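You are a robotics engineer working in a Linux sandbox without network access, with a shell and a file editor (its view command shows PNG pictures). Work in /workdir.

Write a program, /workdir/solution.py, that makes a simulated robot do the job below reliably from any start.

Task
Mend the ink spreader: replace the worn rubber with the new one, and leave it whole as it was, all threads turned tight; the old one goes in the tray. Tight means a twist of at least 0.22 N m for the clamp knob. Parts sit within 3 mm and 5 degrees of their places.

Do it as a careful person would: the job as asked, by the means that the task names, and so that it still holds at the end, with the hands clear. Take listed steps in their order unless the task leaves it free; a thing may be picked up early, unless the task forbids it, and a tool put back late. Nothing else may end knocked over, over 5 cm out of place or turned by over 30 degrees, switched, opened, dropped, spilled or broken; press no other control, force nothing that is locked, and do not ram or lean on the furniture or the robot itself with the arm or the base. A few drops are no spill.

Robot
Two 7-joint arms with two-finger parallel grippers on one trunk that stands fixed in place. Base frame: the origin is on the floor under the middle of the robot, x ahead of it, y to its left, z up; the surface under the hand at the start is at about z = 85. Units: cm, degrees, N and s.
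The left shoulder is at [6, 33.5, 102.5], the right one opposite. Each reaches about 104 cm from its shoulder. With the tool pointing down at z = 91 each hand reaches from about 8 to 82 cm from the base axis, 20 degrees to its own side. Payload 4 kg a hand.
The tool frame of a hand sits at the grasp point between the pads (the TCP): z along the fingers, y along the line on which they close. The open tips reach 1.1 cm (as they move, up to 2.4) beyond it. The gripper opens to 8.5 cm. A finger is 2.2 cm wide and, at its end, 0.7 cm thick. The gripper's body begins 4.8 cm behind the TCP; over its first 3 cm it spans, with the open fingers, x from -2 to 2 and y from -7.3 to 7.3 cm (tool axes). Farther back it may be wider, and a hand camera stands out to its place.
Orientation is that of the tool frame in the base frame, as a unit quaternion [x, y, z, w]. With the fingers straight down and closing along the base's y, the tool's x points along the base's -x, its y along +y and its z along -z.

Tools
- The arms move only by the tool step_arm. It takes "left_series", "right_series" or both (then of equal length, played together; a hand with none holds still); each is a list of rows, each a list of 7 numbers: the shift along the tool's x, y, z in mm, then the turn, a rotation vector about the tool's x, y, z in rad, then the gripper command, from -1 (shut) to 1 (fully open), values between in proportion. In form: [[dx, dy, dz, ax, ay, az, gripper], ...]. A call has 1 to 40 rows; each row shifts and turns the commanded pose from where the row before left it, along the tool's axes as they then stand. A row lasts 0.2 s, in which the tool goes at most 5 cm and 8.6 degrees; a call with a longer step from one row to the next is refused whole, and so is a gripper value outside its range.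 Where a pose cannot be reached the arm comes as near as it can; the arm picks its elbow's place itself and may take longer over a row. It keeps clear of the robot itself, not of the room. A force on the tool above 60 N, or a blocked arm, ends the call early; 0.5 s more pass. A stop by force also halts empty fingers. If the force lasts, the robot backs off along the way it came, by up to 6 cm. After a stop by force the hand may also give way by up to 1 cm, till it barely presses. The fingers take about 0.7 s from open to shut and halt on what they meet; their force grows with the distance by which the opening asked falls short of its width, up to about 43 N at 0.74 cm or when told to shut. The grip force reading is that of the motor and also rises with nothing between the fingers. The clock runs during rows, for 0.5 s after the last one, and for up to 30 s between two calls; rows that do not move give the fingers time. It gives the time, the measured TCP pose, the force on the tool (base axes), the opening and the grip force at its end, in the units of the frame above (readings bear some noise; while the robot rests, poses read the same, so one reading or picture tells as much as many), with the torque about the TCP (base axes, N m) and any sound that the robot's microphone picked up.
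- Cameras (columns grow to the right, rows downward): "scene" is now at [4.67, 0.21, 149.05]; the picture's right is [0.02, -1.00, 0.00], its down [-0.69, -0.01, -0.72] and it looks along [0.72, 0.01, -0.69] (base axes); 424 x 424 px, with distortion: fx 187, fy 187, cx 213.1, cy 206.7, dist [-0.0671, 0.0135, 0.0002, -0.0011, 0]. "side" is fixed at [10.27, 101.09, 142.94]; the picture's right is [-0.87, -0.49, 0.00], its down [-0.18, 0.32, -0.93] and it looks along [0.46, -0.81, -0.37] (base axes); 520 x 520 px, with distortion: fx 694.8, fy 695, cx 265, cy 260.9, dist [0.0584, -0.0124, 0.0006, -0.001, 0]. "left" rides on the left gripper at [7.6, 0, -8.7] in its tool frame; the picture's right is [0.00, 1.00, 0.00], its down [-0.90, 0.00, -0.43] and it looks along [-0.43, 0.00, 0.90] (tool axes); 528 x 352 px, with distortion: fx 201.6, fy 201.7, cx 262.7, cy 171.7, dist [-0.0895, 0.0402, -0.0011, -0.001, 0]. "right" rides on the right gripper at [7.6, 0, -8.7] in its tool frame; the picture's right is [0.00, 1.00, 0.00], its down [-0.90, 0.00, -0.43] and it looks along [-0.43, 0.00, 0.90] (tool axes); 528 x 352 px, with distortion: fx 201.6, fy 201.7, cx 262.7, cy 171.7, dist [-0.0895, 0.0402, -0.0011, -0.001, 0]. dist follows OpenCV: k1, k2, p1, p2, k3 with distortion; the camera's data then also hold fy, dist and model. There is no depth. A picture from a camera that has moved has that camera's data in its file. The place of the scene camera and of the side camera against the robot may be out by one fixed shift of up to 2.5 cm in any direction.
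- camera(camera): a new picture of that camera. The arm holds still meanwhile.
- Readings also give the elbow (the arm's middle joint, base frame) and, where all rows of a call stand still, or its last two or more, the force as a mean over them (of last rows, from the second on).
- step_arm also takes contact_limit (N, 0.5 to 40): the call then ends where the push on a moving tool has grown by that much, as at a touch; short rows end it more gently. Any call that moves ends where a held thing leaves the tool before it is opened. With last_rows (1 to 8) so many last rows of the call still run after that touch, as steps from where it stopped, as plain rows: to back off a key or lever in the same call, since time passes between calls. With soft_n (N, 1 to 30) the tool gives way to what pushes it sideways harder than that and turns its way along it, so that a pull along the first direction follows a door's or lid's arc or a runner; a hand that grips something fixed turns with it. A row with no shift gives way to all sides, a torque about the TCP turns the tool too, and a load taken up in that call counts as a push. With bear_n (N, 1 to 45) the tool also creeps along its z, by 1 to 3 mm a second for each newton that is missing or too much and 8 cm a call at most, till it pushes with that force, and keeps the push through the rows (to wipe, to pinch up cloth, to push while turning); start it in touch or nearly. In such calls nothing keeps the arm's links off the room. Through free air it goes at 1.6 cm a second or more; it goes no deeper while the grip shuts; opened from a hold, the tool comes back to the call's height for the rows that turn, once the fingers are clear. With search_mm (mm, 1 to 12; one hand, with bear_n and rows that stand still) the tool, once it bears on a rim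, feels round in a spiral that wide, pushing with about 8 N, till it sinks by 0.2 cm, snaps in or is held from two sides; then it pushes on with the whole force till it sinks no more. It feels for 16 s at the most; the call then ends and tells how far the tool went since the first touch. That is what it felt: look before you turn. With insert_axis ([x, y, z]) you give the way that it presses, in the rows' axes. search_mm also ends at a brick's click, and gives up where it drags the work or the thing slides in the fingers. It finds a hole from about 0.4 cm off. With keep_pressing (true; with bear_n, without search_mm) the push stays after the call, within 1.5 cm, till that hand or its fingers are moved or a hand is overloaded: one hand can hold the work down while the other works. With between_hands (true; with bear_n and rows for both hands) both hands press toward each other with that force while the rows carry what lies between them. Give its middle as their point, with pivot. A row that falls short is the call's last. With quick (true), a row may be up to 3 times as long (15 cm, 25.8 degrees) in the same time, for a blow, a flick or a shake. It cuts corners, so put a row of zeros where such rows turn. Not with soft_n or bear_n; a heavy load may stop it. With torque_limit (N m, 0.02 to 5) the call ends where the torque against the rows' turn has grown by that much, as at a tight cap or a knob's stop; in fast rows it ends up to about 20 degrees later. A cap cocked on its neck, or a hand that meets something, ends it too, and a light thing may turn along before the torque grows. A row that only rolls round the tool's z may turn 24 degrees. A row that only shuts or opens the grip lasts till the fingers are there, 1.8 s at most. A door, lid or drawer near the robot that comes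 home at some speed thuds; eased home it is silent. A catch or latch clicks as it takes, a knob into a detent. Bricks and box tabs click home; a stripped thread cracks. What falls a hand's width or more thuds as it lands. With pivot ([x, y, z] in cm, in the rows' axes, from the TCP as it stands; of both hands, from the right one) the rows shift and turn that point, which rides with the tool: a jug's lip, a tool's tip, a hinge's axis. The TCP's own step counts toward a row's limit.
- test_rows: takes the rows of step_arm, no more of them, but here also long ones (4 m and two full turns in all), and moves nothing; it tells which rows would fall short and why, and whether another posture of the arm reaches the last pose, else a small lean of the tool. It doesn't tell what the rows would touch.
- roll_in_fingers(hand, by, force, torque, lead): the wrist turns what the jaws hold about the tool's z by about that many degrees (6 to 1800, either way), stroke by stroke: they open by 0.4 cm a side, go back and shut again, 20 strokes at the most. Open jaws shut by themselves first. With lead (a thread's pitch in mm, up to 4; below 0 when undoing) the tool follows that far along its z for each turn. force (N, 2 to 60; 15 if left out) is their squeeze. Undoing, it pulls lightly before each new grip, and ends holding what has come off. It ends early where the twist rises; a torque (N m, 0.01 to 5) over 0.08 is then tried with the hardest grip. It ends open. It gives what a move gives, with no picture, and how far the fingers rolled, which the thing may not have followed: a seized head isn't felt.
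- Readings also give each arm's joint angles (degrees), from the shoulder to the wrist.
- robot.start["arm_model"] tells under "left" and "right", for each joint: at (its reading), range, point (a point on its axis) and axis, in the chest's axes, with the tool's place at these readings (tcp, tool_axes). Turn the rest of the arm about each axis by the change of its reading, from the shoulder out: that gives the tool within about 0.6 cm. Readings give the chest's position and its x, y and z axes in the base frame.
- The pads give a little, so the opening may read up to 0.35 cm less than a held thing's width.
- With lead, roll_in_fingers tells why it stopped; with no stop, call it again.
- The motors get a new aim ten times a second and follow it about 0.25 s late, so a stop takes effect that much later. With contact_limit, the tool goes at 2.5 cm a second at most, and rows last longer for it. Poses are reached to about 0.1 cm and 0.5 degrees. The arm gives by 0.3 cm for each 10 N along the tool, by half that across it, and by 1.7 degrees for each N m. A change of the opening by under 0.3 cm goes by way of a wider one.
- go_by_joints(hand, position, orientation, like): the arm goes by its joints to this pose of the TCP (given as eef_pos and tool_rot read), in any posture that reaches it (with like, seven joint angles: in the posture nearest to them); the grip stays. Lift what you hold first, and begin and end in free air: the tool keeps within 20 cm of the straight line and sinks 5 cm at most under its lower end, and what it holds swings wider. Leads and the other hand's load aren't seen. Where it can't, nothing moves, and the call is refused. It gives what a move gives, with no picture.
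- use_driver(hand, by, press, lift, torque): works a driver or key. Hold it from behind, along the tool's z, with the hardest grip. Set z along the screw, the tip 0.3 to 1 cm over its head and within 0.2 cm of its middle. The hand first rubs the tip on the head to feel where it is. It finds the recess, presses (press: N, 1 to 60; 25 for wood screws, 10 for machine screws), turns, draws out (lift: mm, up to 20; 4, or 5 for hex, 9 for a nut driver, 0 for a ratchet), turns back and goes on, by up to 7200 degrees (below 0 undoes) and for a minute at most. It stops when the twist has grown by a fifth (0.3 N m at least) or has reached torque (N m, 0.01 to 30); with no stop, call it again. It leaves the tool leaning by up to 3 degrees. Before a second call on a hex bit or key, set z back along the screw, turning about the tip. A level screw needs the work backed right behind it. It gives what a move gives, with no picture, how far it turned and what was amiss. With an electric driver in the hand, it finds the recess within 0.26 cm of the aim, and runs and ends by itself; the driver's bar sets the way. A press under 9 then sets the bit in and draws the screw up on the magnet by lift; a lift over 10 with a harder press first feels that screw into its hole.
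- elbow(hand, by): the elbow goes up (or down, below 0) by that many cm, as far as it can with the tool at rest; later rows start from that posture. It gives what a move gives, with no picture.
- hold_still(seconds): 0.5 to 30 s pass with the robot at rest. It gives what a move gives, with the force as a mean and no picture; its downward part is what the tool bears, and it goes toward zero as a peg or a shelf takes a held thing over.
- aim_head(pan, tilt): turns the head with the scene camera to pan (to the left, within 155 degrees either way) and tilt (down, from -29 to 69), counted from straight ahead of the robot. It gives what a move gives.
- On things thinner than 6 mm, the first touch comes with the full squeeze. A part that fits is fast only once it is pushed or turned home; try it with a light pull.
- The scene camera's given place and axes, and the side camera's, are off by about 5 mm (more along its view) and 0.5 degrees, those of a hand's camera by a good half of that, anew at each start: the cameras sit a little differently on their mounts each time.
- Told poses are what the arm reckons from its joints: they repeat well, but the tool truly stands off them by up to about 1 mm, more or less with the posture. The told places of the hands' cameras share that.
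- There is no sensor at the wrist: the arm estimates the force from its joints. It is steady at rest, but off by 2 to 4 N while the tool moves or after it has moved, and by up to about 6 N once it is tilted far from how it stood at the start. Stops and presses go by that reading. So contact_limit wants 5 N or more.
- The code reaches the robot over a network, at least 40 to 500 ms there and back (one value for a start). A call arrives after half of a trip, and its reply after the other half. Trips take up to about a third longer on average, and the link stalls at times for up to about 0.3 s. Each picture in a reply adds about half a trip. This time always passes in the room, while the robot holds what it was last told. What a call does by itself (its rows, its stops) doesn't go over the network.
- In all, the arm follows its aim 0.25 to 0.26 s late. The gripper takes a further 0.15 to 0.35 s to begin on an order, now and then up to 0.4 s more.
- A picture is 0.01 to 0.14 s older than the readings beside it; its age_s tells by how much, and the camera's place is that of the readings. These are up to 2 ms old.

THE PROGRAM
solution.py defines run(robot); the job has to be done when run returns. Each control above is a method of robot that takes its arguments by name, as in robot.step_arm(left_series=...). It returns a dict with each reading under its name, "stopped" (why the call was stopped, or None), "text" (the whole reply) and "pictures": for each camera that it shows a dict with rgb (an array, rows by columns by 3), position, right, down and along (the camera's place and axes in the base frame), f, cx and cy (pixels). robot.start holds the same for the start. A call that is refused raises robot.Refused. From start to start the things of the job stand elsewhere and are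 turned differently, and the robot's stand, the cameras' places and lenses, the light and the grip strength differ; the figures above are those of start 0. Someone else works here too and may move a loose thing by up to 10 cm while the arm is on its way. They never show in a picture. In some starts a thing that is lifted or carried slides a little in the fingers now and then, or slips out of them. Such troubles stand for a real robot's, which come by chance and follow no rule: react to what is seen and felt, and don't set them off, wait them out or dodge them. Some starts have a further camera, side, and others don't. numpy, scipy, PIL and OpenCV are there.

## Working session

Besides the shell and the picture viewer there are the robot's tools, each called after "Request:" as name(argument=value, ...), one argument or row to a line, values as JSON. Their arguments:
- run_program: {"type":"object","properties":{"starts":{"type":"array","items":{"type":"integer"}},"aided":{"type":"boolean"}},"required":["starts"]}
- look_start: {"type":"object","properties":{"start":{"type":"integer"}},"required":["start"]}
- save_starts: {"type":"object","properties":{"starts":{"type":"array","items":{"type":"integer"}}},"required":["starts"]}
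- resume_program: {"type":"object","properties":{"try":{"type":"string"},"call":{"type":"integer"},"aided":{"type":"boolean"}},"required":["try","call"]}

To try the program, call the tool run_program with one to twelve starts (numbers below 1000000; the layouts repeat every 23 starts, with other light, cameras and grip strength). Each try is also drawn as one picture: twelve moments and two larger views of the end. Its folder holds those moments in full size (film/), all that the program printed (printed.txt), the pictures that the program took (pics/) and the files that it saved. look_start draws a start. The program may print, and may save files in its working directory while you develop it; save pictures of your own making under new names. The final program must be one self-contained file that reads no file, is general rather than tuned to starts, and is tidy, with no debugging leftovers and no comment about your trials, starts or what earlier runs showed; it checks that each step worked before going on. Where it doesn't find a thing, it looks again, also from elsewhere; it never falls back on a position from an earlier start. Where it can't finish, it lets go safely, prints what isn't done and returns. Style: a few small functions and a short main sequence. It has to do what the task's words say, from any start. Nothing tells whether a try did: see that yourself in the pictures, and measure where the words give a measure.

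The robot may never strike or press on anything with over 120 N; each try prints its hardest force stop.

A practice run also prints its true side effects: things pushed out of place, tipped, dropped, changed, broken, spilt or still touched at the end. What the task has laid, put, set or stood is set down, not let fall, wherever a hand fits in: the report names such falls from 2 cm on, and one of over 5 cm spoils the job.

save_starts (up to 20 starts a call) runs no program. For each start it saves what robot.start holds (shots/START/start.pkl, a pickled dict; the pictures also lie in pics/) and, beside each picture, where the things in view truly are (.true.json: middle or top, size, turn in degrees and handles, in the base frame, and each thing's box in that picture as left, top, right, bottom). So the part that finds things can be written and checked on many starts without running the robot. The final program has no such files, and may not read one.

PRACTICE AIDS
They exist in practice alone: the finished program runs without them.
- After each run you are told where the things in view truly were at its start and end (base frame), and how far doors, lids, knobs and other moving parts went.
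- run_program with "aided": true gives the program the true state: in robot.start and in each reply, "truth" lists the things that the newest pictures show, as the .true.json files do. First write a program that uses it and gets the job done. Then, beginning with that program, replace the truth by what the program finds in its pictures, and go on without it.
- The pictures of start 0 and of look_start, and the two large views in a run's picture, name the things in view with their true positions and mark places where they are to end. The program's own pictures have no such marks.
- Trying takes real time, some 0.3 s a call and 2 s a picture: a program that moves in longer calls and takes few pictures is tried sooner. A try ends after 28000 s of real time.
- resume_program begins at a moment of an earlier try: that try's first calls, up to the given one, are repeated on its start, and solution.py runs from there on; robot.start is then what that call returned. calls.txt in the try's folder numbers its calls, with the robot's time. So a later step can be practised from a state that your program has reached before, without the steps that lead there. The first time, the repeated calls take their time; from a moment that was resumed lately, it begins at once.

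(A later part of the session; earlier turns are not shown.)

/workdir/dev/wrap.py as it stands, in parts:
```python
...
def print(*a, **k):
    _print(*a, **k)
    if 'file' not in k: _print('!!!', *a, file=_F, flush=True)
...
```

View /workdir/runs/023_start102/film.png

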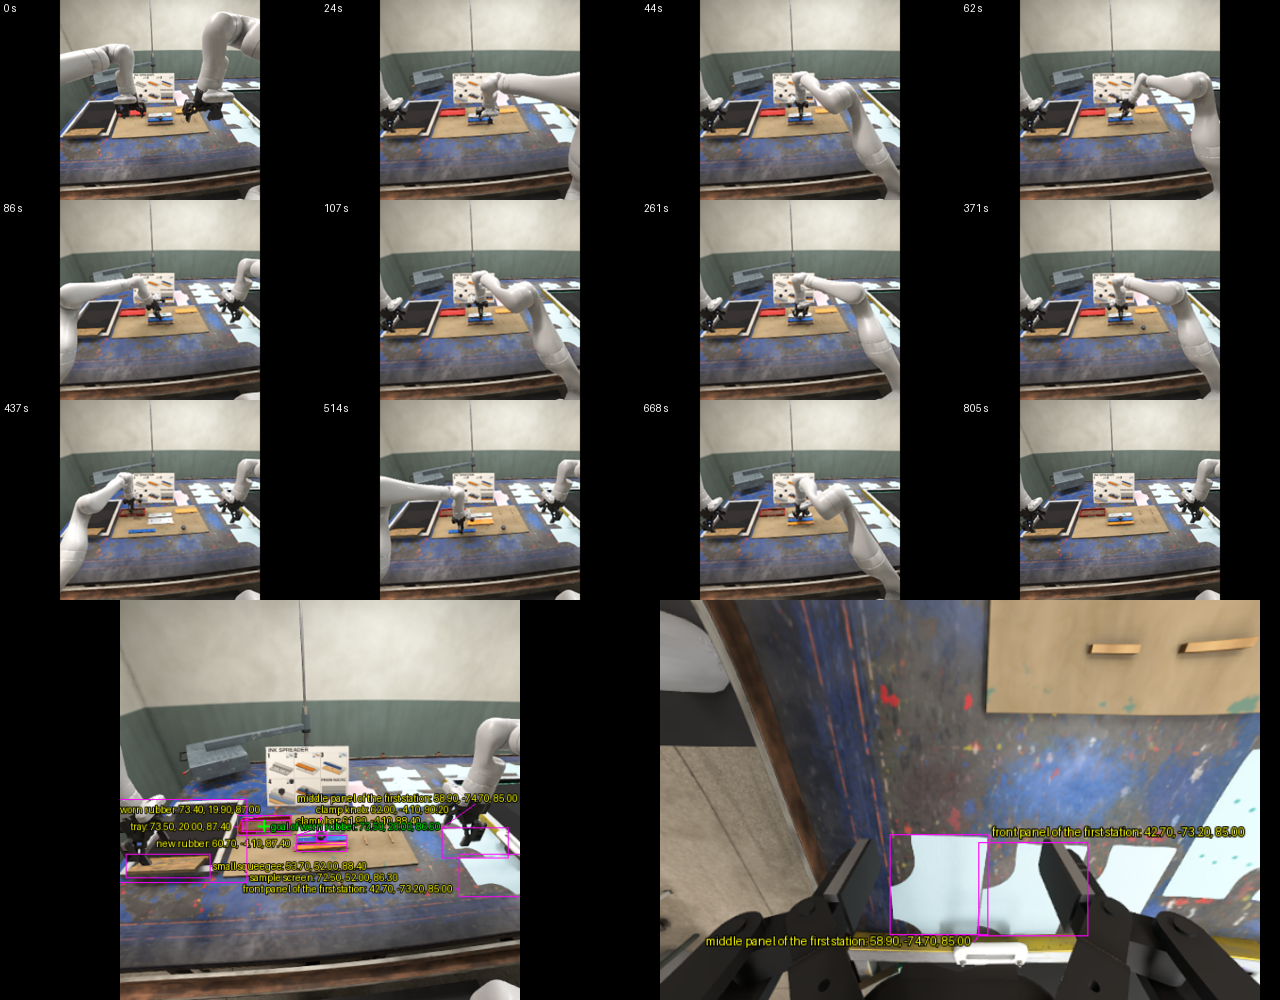

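```bash
cd /workdir; cat > solution.py <<'E'
import numpy as np
def run(robot):
    s = robot.start
    h = min(('left', 'right'), key=lambda k: s[k + '_eef_pos'][2])
    go = lambda rows: robot.step_arm(**{h + '_series': rows})
    r = go([[0]*6 + [-1]] * 6)
    r = robot.hold_still(seconds=1); m0 = r[h + '_moment'][2]
    out = []
    for i in range(14):
        r = go([[0, 0, 0, 0, 0, -np.radians(1.0 if i < 6 else 5), -1]] + [[0]*6 + [-1]] * 2)
        out.append(round(r[h + '_moment'][2] - m0, 2))
    print(h, 'baseline', m0, 'undo twist', out)
E
```

```text
(no output)
```

Request:
resume_program(
  try="023_start102",
  call=183,
)

```text
start 102: the program ran to its end; ended at 817 s after 16 calls; force stops 0; side effects: sq knob is still touched; picture: runs/024_start102/film.png
truly, at the start (base frame, cm): new rubber middle [72.0, -28.0, 87.4], turned -90.0 degrees; clamp bar middle [62.0, -4.0, 88.4], turned -90.0 degrees; clamp knob middle [62.0, -4.0, 90.2], turned -90.0 degrees; worn rubber middle [60.8, -4.0, 87.4], turned -90.0 degrees; tray top [73.5, 20.0, 86.6], turned -90.0 degrees; spreader holder middle [64.7, -4.0, 87.9], turned -90.0 degrees; spreader parts board middle [65.0, -4.0, 86.0], turned -90.0 degrees; tray middle [73.5, 20.0, 87.4], turned -90.0 degrees
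truly, at the end (base frame, cm): new rubber middle [60.7, -4.1, 87.4], turned -90.0 degrees; clamp bar middle [61.9, -4.1, 88.4], turned -90.0 degrees; clamp knob middle [62.0, -4.1, 90.2], turned -57.0 degrees; worn rubber middle [73.4, 19.9, 87.0], turned -90.0 degrees; tray top [73.5, 20.0, 86.6], turned -90.0 degrees; spreader holder middle [64.7, -4.0, 87.9], turned -90.0 degrees; spreader parts board middle [65.0, -4.0, 86.0], turned -90.0 degrees; small squeegee middle [53.7, 52.0, 88.4], turned -90.0 degrees; tray middle [73.5, 20.0, 87.4], turned -90.0 degrees; sample screen middle [72.5, 52.0, 86.3], turned -90.0 degrees; spreader leaflet middle [98.4, 0.1, 98.3], turned -93.0 degrees; fabric panel middle [97.0, -29.2, 85.0], its own corners [[82.7, -33.9, 85.0], [111.5, -32.9, 85.0], [111.2, -21.9, 85.0], [82.3, -22.9, 85.0]], 100% lying open
right baseline -0.25 undo twist [0.05, -0.17, 0.48, 0.09, 0.38, 0.07, 0.29, 0.36, 0.28, 0.45, 0.29, 0.35, 0.34, 0.35]
```

Request:
resume_program(
  try="023_start104",
  call=183,
)

```text
start 104: the program ran to its end; ended at 739 s after 16 calls; force stops 0; side effects: sq knob is still touched; picture: runs/025_start104/film.png
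truly, at the start (base frame, cm): new rubber middle [72.0, -13.0, 87.4], turned -90.0 degrees; clamp bar middle [62.0, 11.0, 88.4], turned -90.0 degrees; clamp knob middle [62.0, 11.0, 90.2], turned -90.0 degrees; worn rubber middle [60.8, 11.0, 87.4], turned -90.0 degrees; tray top [73.5, 35.0, 86.6], turned -90.0 degrees; spreader holder middle [64.7, 11.0, 87.9], turned -90.0 degrees; spreader parts board middle [65.0, 11.0, 86.0], turned -90.0 degrees
truly, at the end (base frame, cm): new rubber middle [60.8, 11.0, 87.4], turned -90.0 degrees; clamp bar middle [62.0, 11.0, 88.4], turned -90.0 degrees; clamp knob middle [62.0, 11.0, 90.2], turned -106.0 degrees; worn rubber middle [73.5, 35.0, 87.0], turned -90.0 degrees; tray top [73.4, 35.0, 86.6], turned -90.0 degrees; spreader holder middle [64.7, 11.0, 87.9], turned -90.0 degrees; spreader parts board middle [65.0, 11.0, 86.0], turned -90.0 degrees; front panel of the first station middle [42.7, -58.2, 85.0], its own corners [[38.8, -42.5, 85.0], [38.4, -72.5, 85.0], [49.0, -74.9, 85.0], [50.2, -43.1, 85.0]], 100% lying open; tray middle [73.4, 35.0, 87.4], turned -90.0 degrees; middle panel of the first station middle [58.9, -59.7, 85.0], its own corners [[55.0, -44.2, 85.0], [54.7, -74.0, 85.0], [65.1, -76.0, 85.0], [66.4, -45.0, 85.0]], 100% lying open; spreader leaflet middle [96.7, 16.2, 98.3], turned -96.0 degrees; first near wing screw middle [18.8, -59.6, 87.5], turned to 0.0 degrees (shut 0.0, open 180.0); first near register stop middle [19.2, -59.6, 84.3], slid to 0.0 (shut -4.0, open 4.0); back panel of the first station middle [74.6, -60.2, 85.0], its own corners [[70.6, -44.8, 85.0], [70.3, -74.4, 85.0], [80.8, -76.1, 85.0], [81.7, -45.7, 85.0]], 100% lying open; fabric panel middle [97.0, -14.2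, 85.0], its own corners [[82.7, -18.9, 85.0], [111.5, -17.9, 85.0], [111.2, -6.9, 85.0], [82.3, -7.9, 85.0]], 100% lying open
truly, parts that move: first near wing screw turns from 0 (shut) to 180 (open) degrees: 0 at the start, 0 to 0 on the way, 0 at the end; first near register stop slides from -40 (shut) to 40 (open) mm: 0 at the start, 0 to 0 on the way, 0 at the end
left baseline -0.67 undo twist [0.1, 0.14, 0.1, -0.09, 0.42, -0.01, 0.22, 0.4, 0.22, 0.39, 0.5, 0.42, 0.5, 0.35]
```

```bash
cd /workdir; grep -m1 -B1 "roll<undo" runs/023_start102/trace.txt | cut -c1-120; grep -m1 -B1 "roll<undo" runs/023_start104/trace.txt | cut -c1-120; cat > solution.py <<'E'
import numpy as np
def run(robot):
    s = robot.start
    h = min(('left', 'right'), key=lambda k: s[k + '_eef_pos'][2])
    def yaw():
        return [t['yaw'] for t in robot.camera(camera=h)['truth'] if t['name'] == 'clamp knob' and 'yaw' in t]
    print(h, 'original', yaw())
    for torque in (0.15, 0.22, 0.3, 0.4, 0.4, 0.4, 0.55):
        robot.roll_in_fingers(hand=h, by=-100, lead=-1, force=30, torque=0.8)
        out = [yaw()]
        for _ in range(2):
            r = robot.roll_in_fingers(hand=h, by=1800, lead=1, force=30, torque=torque)
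            out += [r['fingers rolled'], yaw()]
        print(torque, out, r['stopped'], [l for l in r['text'].splitlines() if 'sound' in l or 'heard' in l])
E
```

```text
 46 t110 r [61.96, -4.09, 92.07] az 90 op 4.49 F [-1, 0, 0] J [33, 50, 14, 69] move<lower<straddle<undo_knob<take_knob_o
 47 t188 r [61.96, -3.96, 92.41] az 191 op 4.75 F [0, 0, 0] J [17, 53, -28, 152] roll<undo_knob<take_knob_off  -820.0 
 47 t100 l [61.99, 11.1, 92.01] az 270 op 4.52 F [-1, -2, 1] J [1, 55, -52, 46] move<lower<straddle<undo_knob<take_knob_
 48 t164 l [62.01, 10.98, 92.41] az 150 op 4.81 F [0, -1, 0] J [31, 46, 22, -160] roll<undo_knob<take_knob_off  -780.0 
```

Request:
resume_program(
  try="023_start102",
  call=46,
  aided=true,
)

```text
start 102: the program ran to its end; ended at 426 s after 43 calls; force stops 0; side effects: none; picture: runs/026_start102/film.png
truly, at the start (base frame, cm): new rubber middle [72.0, -28.0, 87.4], turned -90.0 degrees; clamp bar middle [62.0, -4.0, 88.4], turned -90.0 degrees; clamp knob middle [62.0, -4.0, 90.2], turned -90.0 degrees; worn rubber middle [60.8, -4.0, 87.4], turned -90.0 degrees; tray top [73.5, 20.0, 86.6], turned -90.0 degrees; spreader holder middle [64.7, -4.0, 87.9], turned -90.0 degrees; spreader parts board middle [65.0, -4.0, 86.0], turned -90.0 degrees; tray middle [73.5, 20.0, 87.4], turned -90.0 degrees
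truly, at the end (base frame, cm): new rubber middle [72.0, -28.0, 87.4], turned -90.0 degrees; clamp bar middle [62.0, -4.1, 88.4], turned -90.0 degrees; clamp knob middle [62.0, -4.1, 90.2], turned -136.0 degrees; worn rubber middle [60.8, -4.1, 87.4], turned -90.0 degrees; tray top [73.5, 20.0, 86.6], turned -90.0 degrees; spreader holder middle [64.7, -4.0, 87.9], turned -90.0 degrees; spreader parts board middle [65.0, -4.0, 86.0], turned -90.0 degrees; small squeegee middle [53.7, 52.0, 88.4], turned -90.0 degrees; tray middle [73.5, 20.0, 87.4], turned -90.0 degrees; sample screen middle [72.5, 52.0, 86.3], turned -90.0 degrees; spreader leaflet middle [98.4, 0.1, 98.3], turned -93.0 degrees; fabric panel middle [97.0, -29.2, 85.0], its own corners [[82.7, -33.9, 85.0], [111.5, -32.9, 85.0], [111.2, -21.9, 85.0], [82.3, -22.9, 85.0]], 100% lying open
right original [-90.0]
0.15 [[10.0], 97.0, [-96.0], 1.0, [-101.0]] the twist at the wrist rose to the torque asked for []
0.22 [[-1.0], 104.0, [-116.0], 1.0, [-118.0]] the twist at the wrist rose to the torque asked for []
0.3 [[-17.0], 72.0, [-115.0], 1.0, [-118.0]] the twist at the wrist rose to the torque asked for []
0.4 [[-18.0], 97.0, [-121.0], 1.0, [-125.0]] the twist at the wrist rose to the torque asked for []
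0.4 [[-24.0], 94.0, [-125.0], 1.0, [-129.0]] the twist at the wrist rose to the torque asked for []
0.4 [[-28.0], 71.0, [-122.0], 1.0, [-126.0]] the twist at the wrist rose to the torque asked for []
0.55 [[-25.0], 95.0, [-132.0], 1.0, [-136.0]] the twist at the wrist rose to the torque asked for []
```

```bash
cd /workdir; wc -l dev/sol.py; cp dev/sol.py solution.py; sed -n 1,380p dev/sol.py
```

```text
1059 dev/sol.py
"""Mend the ink spreader: knob off, bar off, worn rubber into the tray, new rubber on, bar on, knob tight.

Lengths are in cm, angles in degrees, and poses are 4 x 4 matrices in the base frame. A part's own frame lies in the
middle of its top face, with y along its length and x across it, toward the spreader's handle.
"""
from collections import namedtuple
from contextlib import suppress
from dataclasses import dataclass
from itertools import product

import cv2
import numpy as np
from scipy.spatial.transform import Rotation


class Mishap(Exception):
    """A step went wrong and may be tried again."""


# ---------------------------------------------------------------- poses

def pose(position=(0, 0, 0), rotvec=(0, 0, 0)):
    T = np.eye(4)
    T[:3, :3], T[:3, 3] = Rotation.from_rotvec(rotvec, degrees=True).as_matrix(), position
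    return T


def level(position, yaw=0):
    return pose(position, (0, 0, yaw))


def downward(position, azimuth, lean=0):
    """A tool pose with the fingers down, the camera toward azimuth, and the fingers leaning toward the camera."""
    return level(position, azimuth) @ pose(rotvec=(180, 0, 0)) @ pose(rotvec=(0, lean, 0))


def nudged(T, by):
    return T @ pose(by[:3], by[3:])


def change(A, B):
    """The shift and the turn, in A's frame, that lead from A to B."""
    T = np.linalg.inv(A) @ B
    return np.r_[T[:3, 3], Rotation.from_matrix(T[:3, :3]).as_rotvec(degrees=True)]


def at_height(T, z):
    return pose((0, 0, z - T[2, 3])) @ T


def apply(T, points):
    return points @ T[:3, :3].T + T[:3, 3]


def wrap(angle, period=360):
    return (angle + period / 2) % period - period / 2


def yaw_of(T):
    return np.degrees(np.arctan2(-T[0, 1], T[1, 1]))


def tilt_of(T):
    return np.degrees(np.arccos(min(T[2, 2], 1)))


def roll_of(T):
    return np.degrees(np.arctan2(T[2, 0], T[2, 2]))


def apart(A, B):
    return np.linalg.norm(A[:2, 3] - B[:2, 3])


def tip_reach(opening):
    """How far the fingertips stand out beyond the TCP."""
    return np.sqrt(5.715 ** 2 - (opening / 2 - 0.55) ** 2) - 3.26


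# ---------------------------------------------------------------- parts
# An outline is a list of edge points: the place, the outward normal, and how much lower the visible edge lies where
# that side faces the camera.

def line(a, b, normal, drop, gap):
    count = int(np.linalg.norm(np.subtract(b, a)) / gap)
    return [[*p, 0, *normal, 0, drop] for p in np.linspace(a, b, count + 2)[1:-1]]


def rectangle(width, length, drop, corner=0.0):
    x, y = width / 2, length / 2
    sides = [line((s * x, corner - y), (s * x, y - corner), (s, 0), drop, 0.4) for s in (-1, 1)]
    ends = [line((corner - x, s * y), (x - corner, s * y), (0, s), drop, 0.25) for s in (-1, 1)]
    return np.vstack(sides + ends)


def strip(width, height, holes_x):
    ring = [(np.cos(a), np.sin(a)) for a in np.radians(np.arange(0, 360, 30))]
    holes = [[holes_x + 0.35 * c, y + 0.35 * s, 0, -c, -s, 0, 0] for y in (-7, 0, 7) for c, s in ring]
    return np.vstack([rectangle(width, 20, height), holes])


def star():
    a = np.radians(np.arange(0, 360, 5))
    points = (1.68 + 0.17 * np.cos(6 * a))[:, None] * np.c_[np.sin(a), np.cos(a)]
    dx, dy = (np.roll(points, -1, 0) - np.roll(points, 1, 0)).T
    return np.c_[points, 0 * a, np.c_[-dy, dx] / np.hypot(dx, dy)[:, None], 0 * a, 0 * a + 1.3]


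def lying_star():
    """The knob on its side, with the frame in the middle of its head and y away from its boss."""
    head = star()[4:33:2, 1::-1]
    boss = [(x, np.sqrt(1 - x * x)) for x in np.linspace(-0.8, 0.8, 7)]
    faces = [[x, y, z, 0, np.sign(y), 0, 2 * z]
             for y, arc in ((0.65, head), (-0.65, head[np.abs(head[:, 0]) > 1.15]), (-1.95, boss)) for x, z in arc]
    sides = [line((s * x, y), (s * x, y + 1.3), (s, 0), 0.01, 0.25)
             for s in (-1, 1) for x, y in ((1.85, -0.65), (1, -1.95))]
    return np.vstack([faces, *sides])


@dataclass(eq=False)
class Part:
    name: str
    outline: np.ndarray
    colour: tuple
    hue_range: float
    width: float
    length: float
    height: float
    grip_depth: float = 0.75
    period: float = 180  # a turn that leaves its contour the same

    @property
    def contour(self):
        return self.outline[self.outline[:, 6] != 0]

    @property
    def fingers(self):
        """Points on the ends of the fingers, in the tool frame, when they are open to go down beside the part."""
        return np.array([[x, side * (self.width / 2 + out), tip_reach(self.width) - back]
                         for x in (-1.1, -0.4, 0.4, 1.1) for side in (-1, 1) for out, back in ((1, 0.25), (1.8, 0.9))])


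KNOB = Part('clamp knob', star(), (80, 80, 79), 0.13, 3.2, 3.2, 2.6, grip_depth=1.75, period=60)
LYING_KNOB = Part('clamp knob', lying_star(), KNOB.colour, KNOB.hue_range, 3.7, 3.9, 1.6, period=360)
BAR = Part('clamp bar', strip(2.6, 1.0, 0), (58, 108, 178), 0.4, 2.6, 20, 1.0, grip_depth=0.85)
WORN = Part('worn rubber', strip(5, 0.9, 1.2), (112, 85, 69), 0.12, 5, 20, 0.9)
NEW = Part('new rubber', strip(5, 0.9, 1.2), (250, 170, 70), 0.45, 5, 20, 0.9)
PLATE = Part('holder', rectangle(6.2, 20, drop=0.01), (215, 215, 213), 0.13, 6.2, 20, 0.8)
TRAY = Part('tray', rectangle(8.5, 22.6, drop=2.4, corner=0.8), (185, 60, 53), 0.6, 8.5, 22.6, 2.4)
BOARD_COLOUR = 180, 156, 116
STRIPS = BAR, WORN, NEW

RUBBER_ON_PLATE = pose((-1.7, 0, NEW.height))
BAR_ON_RUBBER = pose((1.2, 0, BAR.height))
KNOB_ON_BAR = pose((0, 0, KNOB.height))
STUD = 2.6  # its height over the plate
# What may be in the fingers' way, as boxes: the middle of the top in the part's frame, the width and the length.
# The holder has a stud, two pins and a handle, and stands in a nest; the tray has four walls.
BOXES = {part: [((0, 0, 0), part.width, part.length)] for part in (KNOB, *STRIPS, PLATE)}
BOXES[PLATE] += [((-0.5, 0, STUD), 0.6, 0.6), ((-0.5, -7, 1.9), 0.6, 0.6), ((-0.5, 7, 1.9), 0.6, 0.6),
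                 ((5.6, 0, 1.6), 3.8, 20), ((2.2, -9.2, 0), 12.6, 3.8), ((2.2, 9.2, 0), 12.6, 3.8)]
BOXES[TRAY] = [box for s in (-1, 1) for box in (((4.1 * s, 0, 0), 0.4, 22.6), ((0, 11.1 * s, 0), 8.5, 0.4))]
PITCH = 0.1
TORQUE = 0.4  # N m; well over the 0.22 that count as tight, as the arm's reading is rough
TABLE = 85
NUDGES = [np.zeros(6)] + [np.array([0.17 * np.sin(a), 0.17 * np.cos(a), 0, 0, 0, 0])
                          for a in np.radians([0, 180, 60, 240, 120, 300])]


# ---------------------------------------------------------------- seeing

def likeness(rgb, colour, hue_range):
    """From 0 to 1: how much pixels look like a colour, mainly by their hue."""
    red, green, blue = np.moveaxis(np.log((rgb + 1) / np.add(colour, 1)), -1, 0)
    return np.exp(-((red - green) ** 2 + (blue - green) ** 2) / hue_range ** 2 - ((red + green + blue) / 2.4) ** 2)


def balanced(rgb):
    """A picture without its colour cast, judged by the wooden board, which fills much of it."""
    pixels, board = rgb[::4, ::4].reshape(-1, 3), BOARD_COLOUR
    for hue_range in (0.15, 0.1, 0.05, 0.05):
        weights = (likeness(pixels, board, hue_range) + 1e-6) * (pixels.mean(1) > 0.6 * np.mean(board))
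        board = weights @ pixels / weights.sum()
    return rgb * np.float32(BOARD_COLOUR / board)


class View:
    """A picture of a hand's camera, with what the hand and its load hide in it."""

    def __init__(self, picture, tool, opening, mount, load=None):
        self.picture, self.tool, self.opening, self.load = picture, tool, opening, load
        self.rgb = balanced(cv2.GaussianBlur(picture['rgb'].astype(np.float32), (0, 0), 0.6))
        self.told = np.eye(4)
        self.told[:3] = np.transpose([picture[key] for key in ('right', 'down', 'along', 'position')])
        self.eye = nudged(self.told, mount)

    def project(self, points):
        q = (points - self.eye[:3, 3]) @ self.eye[:3, :3]
        x, y = np.moveaxis(np.clip(q[..., :2] / np.maximum(q[..., 2:], 1e-3), -3, 3), -1, 0)
        k1, k2, p1, p2, k3 = self.picture['dist']
        r2 = x * x + y * y
        gain = 1 + r2 * (k1 + r2 * (k2 + r2 * k3))
        u = x * gain + 2 * p1 * x * y + p2 * (r2 + 2 * x * x)
        v = y * gain + 2 * p2 * x * y + p1 * (r2 + 2 * y * y)
        return np.stack([self.picture['f'] * u + self.picture['cx'], self.picture['fy'] * v + self.picture['cy']], -1)

    def sample(self, pixels):
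        u, v = np.moveaxis(pixels.astype(np.float32), -1, 0)
        return cv2.remap(self.rgb, u, v, cv2.INTER_LINEAR, borderMode=cv2.BORDER_REPLICATE)

    def crossing(self, points, frame, axis, value):
        """Where the lines of sight cross a plane of a frame, and whether that is in front of the points."""
        eye, q = (apply(np.linalg.inv(frame), p) for p in (self.eye[:3, 3], points))
        share = (value - eye[axis]) / np.minimum(q[..., axis] - eye[axis], -1e-6)
        return np.moveaxis(eye + share[..., None] * (q - eye), -1, 0), share < 1.02

    def sees(self, points, part=None):
        pixels = self.project(points)
        seen = ((pixels > 4) & (pixels < np.array(self.rgb.shape[1::-1]) - 4)).all(-1)
        gap, tips = self.opening / 2 - 0.15, tip_reach(self.opening)
        for depth in (1.9, 1.1, 0.0, -1.1):
            (_, y, z), ahead = self.crossing(points, self.tool, 0, depth)
            out = np.abs(y) - gap
            finger = (depth < 1.5) & (out < 1.7) & (z < tips + 0.2)
            links = z < tips - 2.8 - 0.6 * np.maximum(out - 2.5, 0)
            seen &= ~(ahead & ((out > 0) & (finger | links) | (z < -4.6)))
        if self.load and self.load[0] is not part:
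            held, T = self.load
            for depth in (0, -held.height):
                (x, y, _), ahead = self.crossing(points, T, 2, depth)
                seen &= ~(ahead & (np.abs(x) < held.width / 2 + 0.3) & (np.abs(y) < held.length / 2 + 0.3))
        return seen


def shade(rgb, part):
    """What a part's edges are sought in: the colours, or for the tray, with its many inner edges, only the redness."""
    return 300 * np.clip(1 - rgb[..., 1:2] / (rgb[..., :1] + 10), 0.25, 0.5) if part is TRAY else rgb


def colour_match(view, part, T):
    """How well the picture has the part's colour just inside its contour."""
    points = apply(T, part.contour[:, :3] - 0.3 * part.contour[:, 3:6])
    seen = view.sees(points, part)
    rgb = view.sample(view.project(points)[None])[0]
    return likeness(rgb, part.colour, part.hue_range)[seen].sum() / max(seen.sum(), 5)


Edges = namedtuple('Edges', 'points normals outward pixels found')


def find_edges(view, part, T, reach):
    """The outline points in sight, their normals in the picture, and the first edge met outward along each."""
    local, normal = part.outline[:, :3].copy(), part.outline[:, 3:6]
    to_eye = apply(np.linalg.inv(T), view.eye[:3, 3]) - local
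    facing = (normal * to_eye).sum(1) / np.linalg.norm(to_eye, axis=1)
    local[:, 2] -= (facing > 0.03) * part.outline[:, 6]
    blurred = (facing > 0.03) & (facing < 0.45) & (part in STRIPS) & (part.outline[:, 6] > 0)
    keep = ~blurred & view.sees(apply(T, local), part)
    local, normal = local[keep], normal[keep]
    if not keep.any():
        return Edges(local, normal, local[:, :2], local[:, :2], keep[keep])
    pixels = view.project(apply(T, local))
    along = view.project(apply(T, local + 0.02 * np.cross([0, 0, 1], normal))) - pixels
    along /= np.linalg.norm(along, axis=1)[:, None] + 1e-9
    out = np.c_[-along[:, 1], along[:, 0]] * (-1 if part is TRAY else 1)  # the tray's rim is met from outside
    steps = np.arange(-reach - 1, reach + 1.01, 0.25)
    rays = pixels[:, None] + steps[:, None] * out[:, None]
    profile = shade(sum(view.sample(rays + side * along[:, None]) for side in (-0.8, 0, 0.8)) / 3, part)
    slope = np.linalg.norm(profile[:, 6:] - profile[:, :-6], axis=2)
    a, b, c = slope[:, :-2], slope[:, 1:-1], slope[:, 2:]
    peaks = (b >= a) & (b > c) & (b > 7) & (b > 0.45 * slope.max(1, keepdims=True))
    first = np.arange(len(local)), peaks.argmax(1)
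    shift = steps[4:-4][first[1]] + 0.125 * (a - c)[first] / np.minimum((a - 2 * b + c)[first], -1e-6)
    return Edges(local, normal, out, pixels + shift[:, None] * out, peaks.any(1))


def misses(view, T, edges):
    return ((view.project(apply(T, edges.points)) - edges.pixels) * edges.outward).sum(1)[edges.found]


def solve(residuals, x, spread, scale):
    """Robust least squares, with a prior of the given spread round zero."""
    prior = 1 / np.square(spread)
    for _ in range(3):
        r = residuals(x)
        J = np.transpose([(residuals(x + 1e-3 * e) - r) / 1e-3 for e in np.eye(len(x))])
        weighted = J.T / (1 + (r / scale) ** 2) ** 2
        x = x - np.linalg.solve(weighted @ J + np.diag(prior), weighted @ r + prior * x)
    return x


# How freely a fit may shift and turn a part along and about its own axes.
FLAT = (1, 1, 1e-3, 1e-3, 1e-3, 10)
SINKING = (1e-3, 1e-3, 1, 1e-3, 1e-3, 3)
SWINGING = (1, 1, 1, 5, 0.3, 10)
FREE = (1, 1, 1, 10, 20, 10)
TUMBLING = (1, 1, 1, 8, 1, 10)


def fit(views, part, guess, spread=FLAT):
    """The pose near a guess that best explains the part's edges, and the shares that agree across and along it."""
    def errors(x):
        return np.concatenate([misses(view, nudged(guess, x), found) for view, found in zip(views, edges)])

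    x = np.zeros(6)
    for reach in (7, 5, 3, 2.5)[len(views) == 1:]:
        edges = [find_edges(view, part, nudged(guess, x), reach) for view in views]
        x = solve(errors, x, spread, reach / 2.5)
    normals, found = (np.concatenate([getattr(e, key) for e in edges]) for key in ('normals', 'found'))
    agreeing = (normals[found][np.abs(errors(x)) < 1.2, :2] ** 2).sum(0)
    least = len(views) * (part.outline[:, 3:5] ** 2).sum(0) / 3
    return nudged(guess, x), agreeing / np.maximum((normals[:, :2] ** 2).sum(0), least)


def best_fit(views, part, guesses, spread=FLAT):
    """The best fit from any of the guesses, and a rating of its edges and colour from 0 to 1."""
    def rate(T, shares):
        return T, np.sqrt(shares.prod()) * min(1, 0.2 + 1.6 * np.mean([colour_match(v, part, T) for v in views]))

    return max((rate(*fit(views, part, guess, spread)) for guess in guesses), key=lambda rated: rated[1])


def evidence(view, part, points):
    """Maps over a grid of points: the edges there, by twice their direction, and the likeness to the part."""
    rgb, seen = view.sample(view.project(points)), view.sees(points, part)
    down, across = np.gradient(shade(rgb, part), axis=(0, 1))
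    gradient = across + 1j * down
    edge = (gradient ** 2).sum(-1) / ((np.abs(gradient) ** 2).sum(-1) + 12 ** 2)
    return seen * np.array([edge.real, edge.imag, likeness(rgb, part.colour, part.hue_range)])


def candidates(views, part, plane, radius, yaws, count, cell):
    """Scores and poses, in a plane and near its origin, at which the part's contour and colour match best."""
    half = int((np.hypot(part.width, part.length) / 2 + 1) / cell)
    ticks = np.arange(-half - int(radius / cell), half + int(radius / cell) + 1) * cell
    grid = np.stack([*np.meshgrid(ticks, ticks), np.zeros((len(ticks),) * 2)], -1)
    maps = [cv2.GaussianBlur(np.float32(m), (0, 0), 0.8)
            for m in sum(evidence(view, part, apply(plane, grid)) for view in views)]

    def stamp(spots, values):
        kernel = np.zeros((2 * half + 1,) * 2, complex)
        np.add.at(kernel, tuple(np.int32(np.round([spots.imag / cell, spots.real / cell])) + half), values)
        return kernel / len(spots)

    scores = []
    for yaw in yaws:
        spots, normals = (part.contour[:, [0, 3]] + 1j * part.contour[:, [1, 4]]).T * np.exp(1j * np.radians(yaw))
        rim = stamp(spots, normals ** 2)
        kernels = rim.real, rim.imag, (stamp(spots - 0.3 * normals, 1) - stamp(spots + 0.6 * normals, 0.5)).real
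        scores.append(sum(cv2.matchTemplate(m, np.float32(k), cv2.TM_CCORR) for m, k in zip(maps, kernels)))
    best, turns, grid = np.max(scores, 0), yaws[np.argmax(scores, 0)], grid[half:-half, half:-half]
    for _ in range(count):
        row, column = np.unravel_index(best.argmax(), best.shape)
        yield best[row, column], plane @ level(grid[row, column], turns[row, column])
        cv2.circle(best, (int(column), int(row)), int(1.2 / cell), 0, -1)


def either_way(part, found):
    """The candidates' poses, for a rubber both ways round, as only its holes tell these apart."""
    return [T @ level((0, 0, 0), turn) for _, T in found for turn in ((0, 180) if part in (WORN, NEW) else (0,))]


def search(view, part, guess, radius, spread=FLAT):
    """The part's best pose within radius of a guess and in the same plane, and a rating."""
    yaws = np.arange(-part.period / 2, part.period / 2, 3 if part.length > 10 else 10)
    return best_fit([view], part, either_way(part, candidates([view], part, guess, radius, yaws, 6, 0.2)), spread)


def sweep(views, part, guess, heights):
    """The best pose near a guess of a strip that may lean on other things in any way, and a rating."""
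    found = []
    for z, pitch, roll in product(heights, range(-18, 19, 6), range(-60, 61, 20)):
        plane = level((*guess[:2, 3], z), yaw_of(guess)) @ pose(rotvec=(pitch, 0, 0)) @ pose(rotvec=(0, roll, 0))
        found += candidates(views, part, plane, 10, np.arange(-15, 16, 3), 1, 0.3)
    return best_fit(views, part, either_way(part, sorted(found, key=lambda scored: -scored[0])[:25]), FREE)


def sweep_knob(views, guess, heights):
    """The pose near a guess of a knob that may stand, lie on its side or be upside down, and a rating."""
    def attempt(part):
```

```bash
cd /workdir; sed -n 380,720p dev/sol.py
```

```text
    def attempt(part):
        found = [scored for z in heights for scored in
                 candidates(views, part, at_height(guess, z), 12, np.arange(0, part.period, 12), 2, 0.2)]
        return best_fit(views, part, [T for _, T in sorted(found, key=lambda scored: -scored[0])[:10]], TUMBLING)

    def shows_hole(view):
        points = apply(standing, np.array([[x, y, 1.3] for x, y in product(np.linspace(-0.5, 0.5, 9), repeat=2)]))
        brightness = view.sample(view.project(points)[None]).sum(-1)
        return brightness.min() < 0.55 * np.median(brightness)

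    (standing, rating), (lying, rating_lying) = attempt(KNOB), attempt(LYING_KNOB)
    if rating_lying > rating:
        return lying @ pose((0, 0.65, 0), (-90, 0, 0)), rating_lying
    return standing @ pose((0, 0, -1.3), (0, 180, 0)) if sum(map(shows_hole, views)) > 1 else standing, rating


def follow(view, part, T):
    """The pose of a held part that was at T and may have slid or swung in the fingers."""
    if part is KNOB:
        seen, rating = best_fit([view], part, [T @ pose((0, 0, -sink)) for sink in (0, 0.4, 0.8)], SINKING)
    else:
        seen, rating = best_fit([view], part, [T], SWINGING)
        if rating < 0.8:
            guesses = [T @ pose((0, slide, -sink), (swing, 0, 0))
                       for slide, sink, swing in product((0, -0.5, 0.5), (0, 0.4), range(-20, 21, 4))]
            seen, rating = best_fit([view], part, guesses, SWINGING)
    return seen if rating > 0.5 else T


def calibrate(views, bar):
    """The camera's offset on its mount, the bar's pose and the worst view's error in pixels, from views of the bar."""
    def errors(x):
        for view in views:
            view.eye = nudged(view.told, x[:6])
        return [misses(view, nudged(bar, x[6:]), found) for view, found in zip(views, edges)]

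    x = np.zeros(12)
    edges = [find_edges(view, BAR, search(view, BAR, bar, 1.5, SWINGING)[0], 2.5) for view in views]
    for scale in (10, 4, 2, 1.5, 1, 1):
        x = solve(lambda trial: np.concatenate(errors(trial)), x, (0.3,) * 6 + FLAT, scale)
        worst = max(np.median(np.abs(e)) if len(e) > 20 else np.inf for e in errors(x))
        if scale <= 2:
            edges = [find_edges(view, BAR, nudged(bar, x[6:]), 2 + scale) for view in views]
    return x[:6], nudged(bar, x[6:]), worst


# ---------------------------------------------------------------- one hand

class Hand:
    REACH = 72.3  # from the shoulder to the wrist
    WRIST = 30.95  # from the wrist to the TCP
    POSTURE = [-20, 20, 0, 75, 0, 85, 105]  # joint angles at rest, from which no joint runs into its end at work

    def __init__(self, robot, name):
        self.robot, self.name, self.reply = robot, name, robot.start
        self.side = 1 if name == 'left' else -1
        self.shoulder = np.array([6, 33.5 * self.side, 102.5])
        self.home = 180 + 90 * self.side  # the azimuth for ordinary work, camera inward
        self.middle = 180 + 160 * self.side  # the azimuth halfway along the wrist's roll
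        self.width, self.mount = 8.5, np.zeros(6)
        self.part = self.hold = None  # the load and its pose in the tool frame
        self.askew = False  # whether the load is held by an end or at a slant, good only for laying it down

    def reading(self, key):
        return self.reply[f'{self.name}_{key}']

    @property
    def tool(self):
        return pose(self.reading('eef_pos'), Rotation.from_quat(self.reading('tool_rot')).as_rotvec(degrees=True))

    @property
    def load(self):
        return self.tool @ self.hold

    def azimuth(self, tool, offset=0):
        return self.middle + offset + wrap(yaw_of(tool) - 180 - self.middle - offset)

    def span(self, tool):
        return np.linalg.norm(tool[:3, 3] - self.WRIST * tool[:3, 2] - self.shoulder)

    def within_reach(self, tool):
        inward = (self.shoulder - tool[:3, 3]) * [1, 1, 0]
        for _ in range(100):
            if self.span(tool) > self.REACH + 0.5:
                tool = pose(0.3 * inward / np.linalg.norm(inward)) @ tool
        return tool

    def grips(self, part):
        return 0.7 < self.reading('opening') < part.width + 0.7

    def play(self, steps, **options):
        """Run steps of shift (cm) and turn (degrees) in the tool frame, and notice a load that gets lost."""
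        rows = [[*map(float, 10 * s[:3]), *map(float, np.radians(s[3:])), self.width / 4.25 - 1] for s in steps]
        for first in range(0, len(rows), 40):
            self.reply = self.robot.step_arm(**{f'{self.name}_series': rows[first:first + 40]}, **options)
            if self.part and not self.grips(self.part):
                raise Mishap(f'the {self.part.name} slipped out of the fingers')
            if self.reply['stopped']:
                break

    def move(self, goal, step=3.0, **options):
        """Go straight to a tool pose, rolling the way that the wrist allows."""
        ends = []
        for T, offset in ((self.tool, -self.side * self.reading('joint angles')[6]), (goal, 0)):
            azimuth = self.azimuth(T, offset)
            ends.append(np.r_[T[:3, 3], azimuth, change(downward(T[:3, 3], azimuth), T)[3:]])
        way = ends[1] - ends[0]
        count = int(max(np.linalg.norm(way[:3]) / step, (abs(way[3]) + np.linalg.norm(way[4:])) / 8)) + 1
        path = [downward(s[:3], s[3]) @ pose(rotvec=s[4:]) for s in np.linspace(*ends, count + 1)]
        self.play([change(a, b) for a, b in zip(path, path[1:])], **options)

    def reach(self, goal, tolerance=0.1, step=2.5):
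        for _ in range(3):
            self.move(goal, step)
            error = change(self.tool, goal)
            if np.linalg.norm(error[:3]) < tolerance and np.linalg.norm(error[3:]) < 8 * tolerance:
                break

    def untwist(self, tool):
        """Change to the plain posture, if the arm is in another."""
        if np.abs(np.subtract(self.reading('joint angles'), self.POSTURE)).max() > 80:
            with suppress(self.robot.Refused):
                self.reply = self.robot.go_by_joints(hand=self.name, position=tool[:3, 3].tolist(), like=self.POSTURE,
                                                     orientation=Rotation.from_matrix(tool[:3, :3]).as_quat().tolist())

    def lower(self, goal, slack, step=0.25):
        """Go down to a tool pose gently; tells how far above it the hand was stopped. Beyond slack it tries twice."""
        for _ in range(2):
            self.move(goal, step, contact_limit=6)
            short = self.tool[2, 3] - goal[2, 3]
            if short < slack:
                break
        return short

    def rise(self, z, step=1.0):
        if self.tool[2, 3] < z - 0.2:
            self.move(at_height(self.tool, z), step)

    def open_to(self, width):
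        self.width, self.part = width, None
        self.play([np.zeros(6)])

    def roll(self, way, torque):
        """Screw the knob down (1) or up (-1) for a while; tells why the hand stopped."""
        self.reply = self.robot.roll_in_fingers(hand=self.name, by=1800 * way, lead=10 * PITCH * way, force=30,
                                                torque=torque)
        self.width = min(self.reading('opening'), 8.5)
        return self.reply['stopped'] or ''

    def look(self):
        """Take a picture, and from it bring the load's pose in the fingers up to date."""
        picture = self.robot.camera(camera=self.name)['pictures'][self.name]
        view = View(picture, self.tool, self.reading('opening'), self.mount)
        if self.part and not self.askew:
            self.hold = np.linalg.inv(self.tool) @ follow(view, self.part, self.load)
        view.load = self.part and (self.part, self.load)
        return view

    def bring(self, goal):
        """Take the load to a pose, allowing for any slide in the fingers; gives the picture taken there."""
        for _ in range(3):
            self.reach(goal @ np.linalg.inv(self.hold), step=1.3)
            before, view = self.hold, self.look()
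            if np.abs(change(before, self.hold) / [1, 1, 1, 8, 8, 8]).max() < 0.3:
                break
        return view

    def set_down(self, goal):
        """Lower the load onto a pose; tells how far above it it came to rest."""
        if apart(self.load, goal) > 1.5:
            raise Mishap(f'the {self.name} hand could not take the {self.part.name} all the way')
        return self.lower(pose((0, 0, -0.5)) @ goal @ np.linalg.inv(self.hold), 0.85) - 0.5

    def feel_top(self, T):
        """The true height of a top face thought to be at T, by a touch with the fingertips."""
        self.width = 1.0
        tool = downward(T[:3, 3] + [0, 0, tip_reach(self.width)], self.home)
        self.reach(pose((0, 0, 2)) @ tool, tolerance=0.3)
        self.lower(pose((0, 0, -1.5)) @ tool, 0)
        return self.tool[2, 3] - tip_reach(self.width)


# ---------------------------------------------------------------- both hands and what they know of the bench

class Bench:
    def __init__(self, robot):
        self.robot, self.hands = robot, (Hand(robot, 'left'), Hand(robot, 'right'))
        self.at = {}  # where each part was last seen
        self.board = TABLE + 1.2  # height of the board's top
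        self.wary = False  # whether something went wrong since the last good grip, so that a part may lie in any way
        self.bumps = []  # boxes round the places where the part now wanted could not be gripped

    @property
    def holder(self):
        return next((hand for hand in self.hands if hand.part), None)

    @property
    def cruise(self):
        """The TCP height at which empty hands travel and look."""
        return self.board + 9.3

    def aloft(self, part, T):
        """A pose of the part above T, just high enough to pass over the stud."""
        return level((*T[:2, 3], self.board + PLATE.height + STUD + 1 + part.height), yaw_of(T))

    def use(self, hand):
        for other in self.hands:
            if other is not hand:
                self.park(other)
        return hand

    def travel(self, hand, goal):
        hand.rise(self.cruise)
        hand.width = 8.5
        hand.reach(hand.within_reach(goal), tolerance=1, step=3.5)

    def park(self, hand):
        rest = downward((46, 45 * hand.side, TABLE + 20), hand.home)
        if apart(hand.tool, rest) > 2:
            self.travel(hand, rest)
        hand.untwist(rest)

    def plan(self, part, poses, hands=None):
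        """The hand, and its tool pose in the part's frame, that reach the part at all these poses most easily."""
        def strain(option):
            hand, grasp, lean = option
            tools = [at_height(T, self.aloft(part, T)[2, 3]) @ grasp for T in poses]
            return 0.01 * abs(lean) + sum(
                max(hand.span(T) - hand.REACH, 0) + 0.002 * hand.span(T) + 0.001 * abs(hand.azimuth(T) - hand.home)
                + 10 * (abs(hand.azimuth(T) - hand.middle) > 160) for T in tools)

        tips = pose((0, 0, -tip_reach(part.width)))
        options = [(hand, downward((0, 0, abs(np.radians(lean)) - part.grip_depth), turn, lean) @ tips, lean)
                   for hand in hands or self.hands for turn in np.arange(90, 450, part.period)
                   for lean in ((0,) if part is KNOB else range(-16, 17, 4))]
        return min(options, key=strain)[:2]

    def room(self, part, points):
        """How far, seen from above, points keep from the other things that reach up to them."""
        boxes = [(T @ pose(top), width, length) for other, T in self.at.items() if other is not part
                 for top, width, length in BOXES[other]]
        gaps = []
        for T, width, length in boxes + self.bumps:
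            x, y, z = apply(np.linalg.inv(T), points).T
            gaps += list(np.maximum(np.abs(x) - width / 2, np.abs(y) - length / 2)[z < 0])
        return min(gaps, default=np.inf)

    def shun(self, hand):
        """Count the place of the fingers as taken, so that the next grasp is tried elsewhere."""
        self.bumps.append((hand.tool @ pose(rotvec=(180, 0, 0)), 1.0, 12))

    def with_room(self, hand, part, grasp):
        """A variant of a grasp for which the fingers have room: the part's pose as it will count in the hand, the
        tool's pose in that frame, and how far the part's upper edge stands over its lower one. Where a strip
        leaves no room at all, it is pushed to another place."""
        def variant(turn, shift, follow_roll):
            slant = roll - np.clip(roll, -follow_roll, follow_roll)
            rise = part.width * abs(np.sin(np.radians(slant)))
            frame = T @ pose((0, 0, -part.height / 2), (0, slant, 0)) @ pose((0, 0, (part.height - rise) / 2))
            return frame, level((0, shift, 0), turn) @ grasp, rise

        def merit(option):
            tool = option[0] @ option[1]
            return min(self.room(part, apply(tool, part.fingers)), 0.35) - max(hand.span(tool) - hand.REACH - 1, 0)

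        T, roll = self.at[part], roll_of(self.at[part])
        shifts = 0, 3.5, -3.5, 6, -6, 8.5, -8.5
        ways = product((0, 60, -60), [0], [0]) if part is KNOB else product([0], shifts, (6, 16))
        best = max((variant(*way) for way in ways), key=merit)
        if part in STRIPS and self.room(part, apply(best[0] @ best[1], part.fingers)) < 0:
            self.shove(hand, part, grasp)
            raise Mishap(f'there was no room for the fingers beside the {part.name}')
        return best

    def shove(self, hand, part, grasp):
        """Push a strip along its length with the shut fingers, so that an end comes free of what it lies against."""
        def merit(way):
            tip = apply(T, np.array([[x, way * y, -0.6] for x in (-0.7, 0.7) for y in (-13.5, -12, -11)]))
            return min(self.room(part, tip), 0.3) + 0.01 * apart(T @ pose((0, 7 * way, 0)), self.at[PLATE])

        self.bumps.clear()
        T = self.at[part]
        way = max((1, -1), key=merit)
        place = apply(T, np.array([0, -10 * way, 0]))
        height = max(place[2], self.board + 0.8) + part.grip_depth - 0.55 + tip_reach(0) - tip_reach(part.width)
        start, end = (level((*place[:2], height), yaw_of(T)) @ pose((0, y * way, 0)) @ grasp for y in (-2.2, 6))
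        self.use(hand).width = 0.3
        hand.reach(at_height(start, self.cruise), tolerance=0.3)
        if hand.lower(start, 0.3) < 0.4:
            hand.move(pose(hand.tool[:3, 3] - start[:3, 3]) @ end, step=0.4, contact_limit=6)
            self.at[part] = T @ pose((0, way * max(apart(hand.tool, start) - 1.1, 0), 0))

    def leads(self, part):
        """Places to look for a part: where it was last seen, then whatever is like it in views of the whole bench."""
        if part in self.at:
            yield self.at[part]
        side = np.sign(self.at[part][1, 3]) if part in self.at else 1 if part is TRAY else -1
        for x, y in ((54, 8), (54, -8), (54, 28), (54, -28), (44, 18), (44, -18)):
            hand = self.use(self.hands[0 if y * side > 0 else 1])
            self.travel(hand, downward((x, y * side, self.board + 15), 180, -20))
            T, rating = search(hand.look(), part, level((x + 10, y * side, self.board + 2.2)), 35, SWINGING)
            if rating > 0.3 and self.plausible(part, T):
                yield T

    def view_from(self, hand, tool):
        self.travel(self.use(hand), tool)
        return hand.look()

    def inspect(self, part, guess, hand):
        """A part's pose and a rating, from a look from above; if it may lie crooked, from both sides too."""
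        flat = level(guess[:3, 3], yaw_of(guess))
        hand, grasp = self.plan(part, [flat], hand and [hand])
        tool = at_height(flat @ grasp, max(self.cruise, guess[2, 3] + 7) + 3 * (part is TRAY))
        views, heights = [self.view_from(hand, tool)], self.board + np.arange(-0.2, 5)
        T, rating = search(views[0], part, guess, 12)
        crooked = self.wary
        if rating < 0.7:
            others = [search(views[0], part, at_height(flat, z), 12, SWINGING) for z in heights]
            T, rating = max((T, rating), *others, key=lambda rated: rated[1])
            crooked |= part is KNOB or rating < 0.7 or tilt_of(T) > 3
        if crooked and PLATE in self.at and part in (KNOB, *STRIPS):
            for turn in (-75, 75):
                views.append(self.view_from(hand, downward(tool[:3, 3] + [0, 0, 1], hand.azimuth(tool) + turn)))
            if part is KNOB:
                T, rating = sweep_knob(views, flat, self.board + np.arange(0.1, 6.5, 0.5))
            else:
                T, rating = max(best_fit(views, part, [T], FREE), sweep(views, part, flat, heights[1:]),
                                key=lambda rated: rated[1])
        return T if tilt_of(T) > (15 if part is KNOB else 3) else level(T[:3, 3], yaw_of(T)), rating

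    def plausible(self, part, T):
        """Whether a find is on or by the board, and is not the other rubber."""
        twin = self.at.get({WORN: NEW, NEW: WORN}.get(part))
        x, y = change(self.at.get(PLATE, T), T)[:2]
        return -25 < x < 17 and abs(y) < 38 and (twin is None or apart(T, twin) > 2)

    def locate(self, part, hand=None):
        """Find a part and measure its pose from close above it."""
        for guess in self.leads(part):
            for _ in range(3):
                T, rating = self.inspect(part, guess, hand)
```

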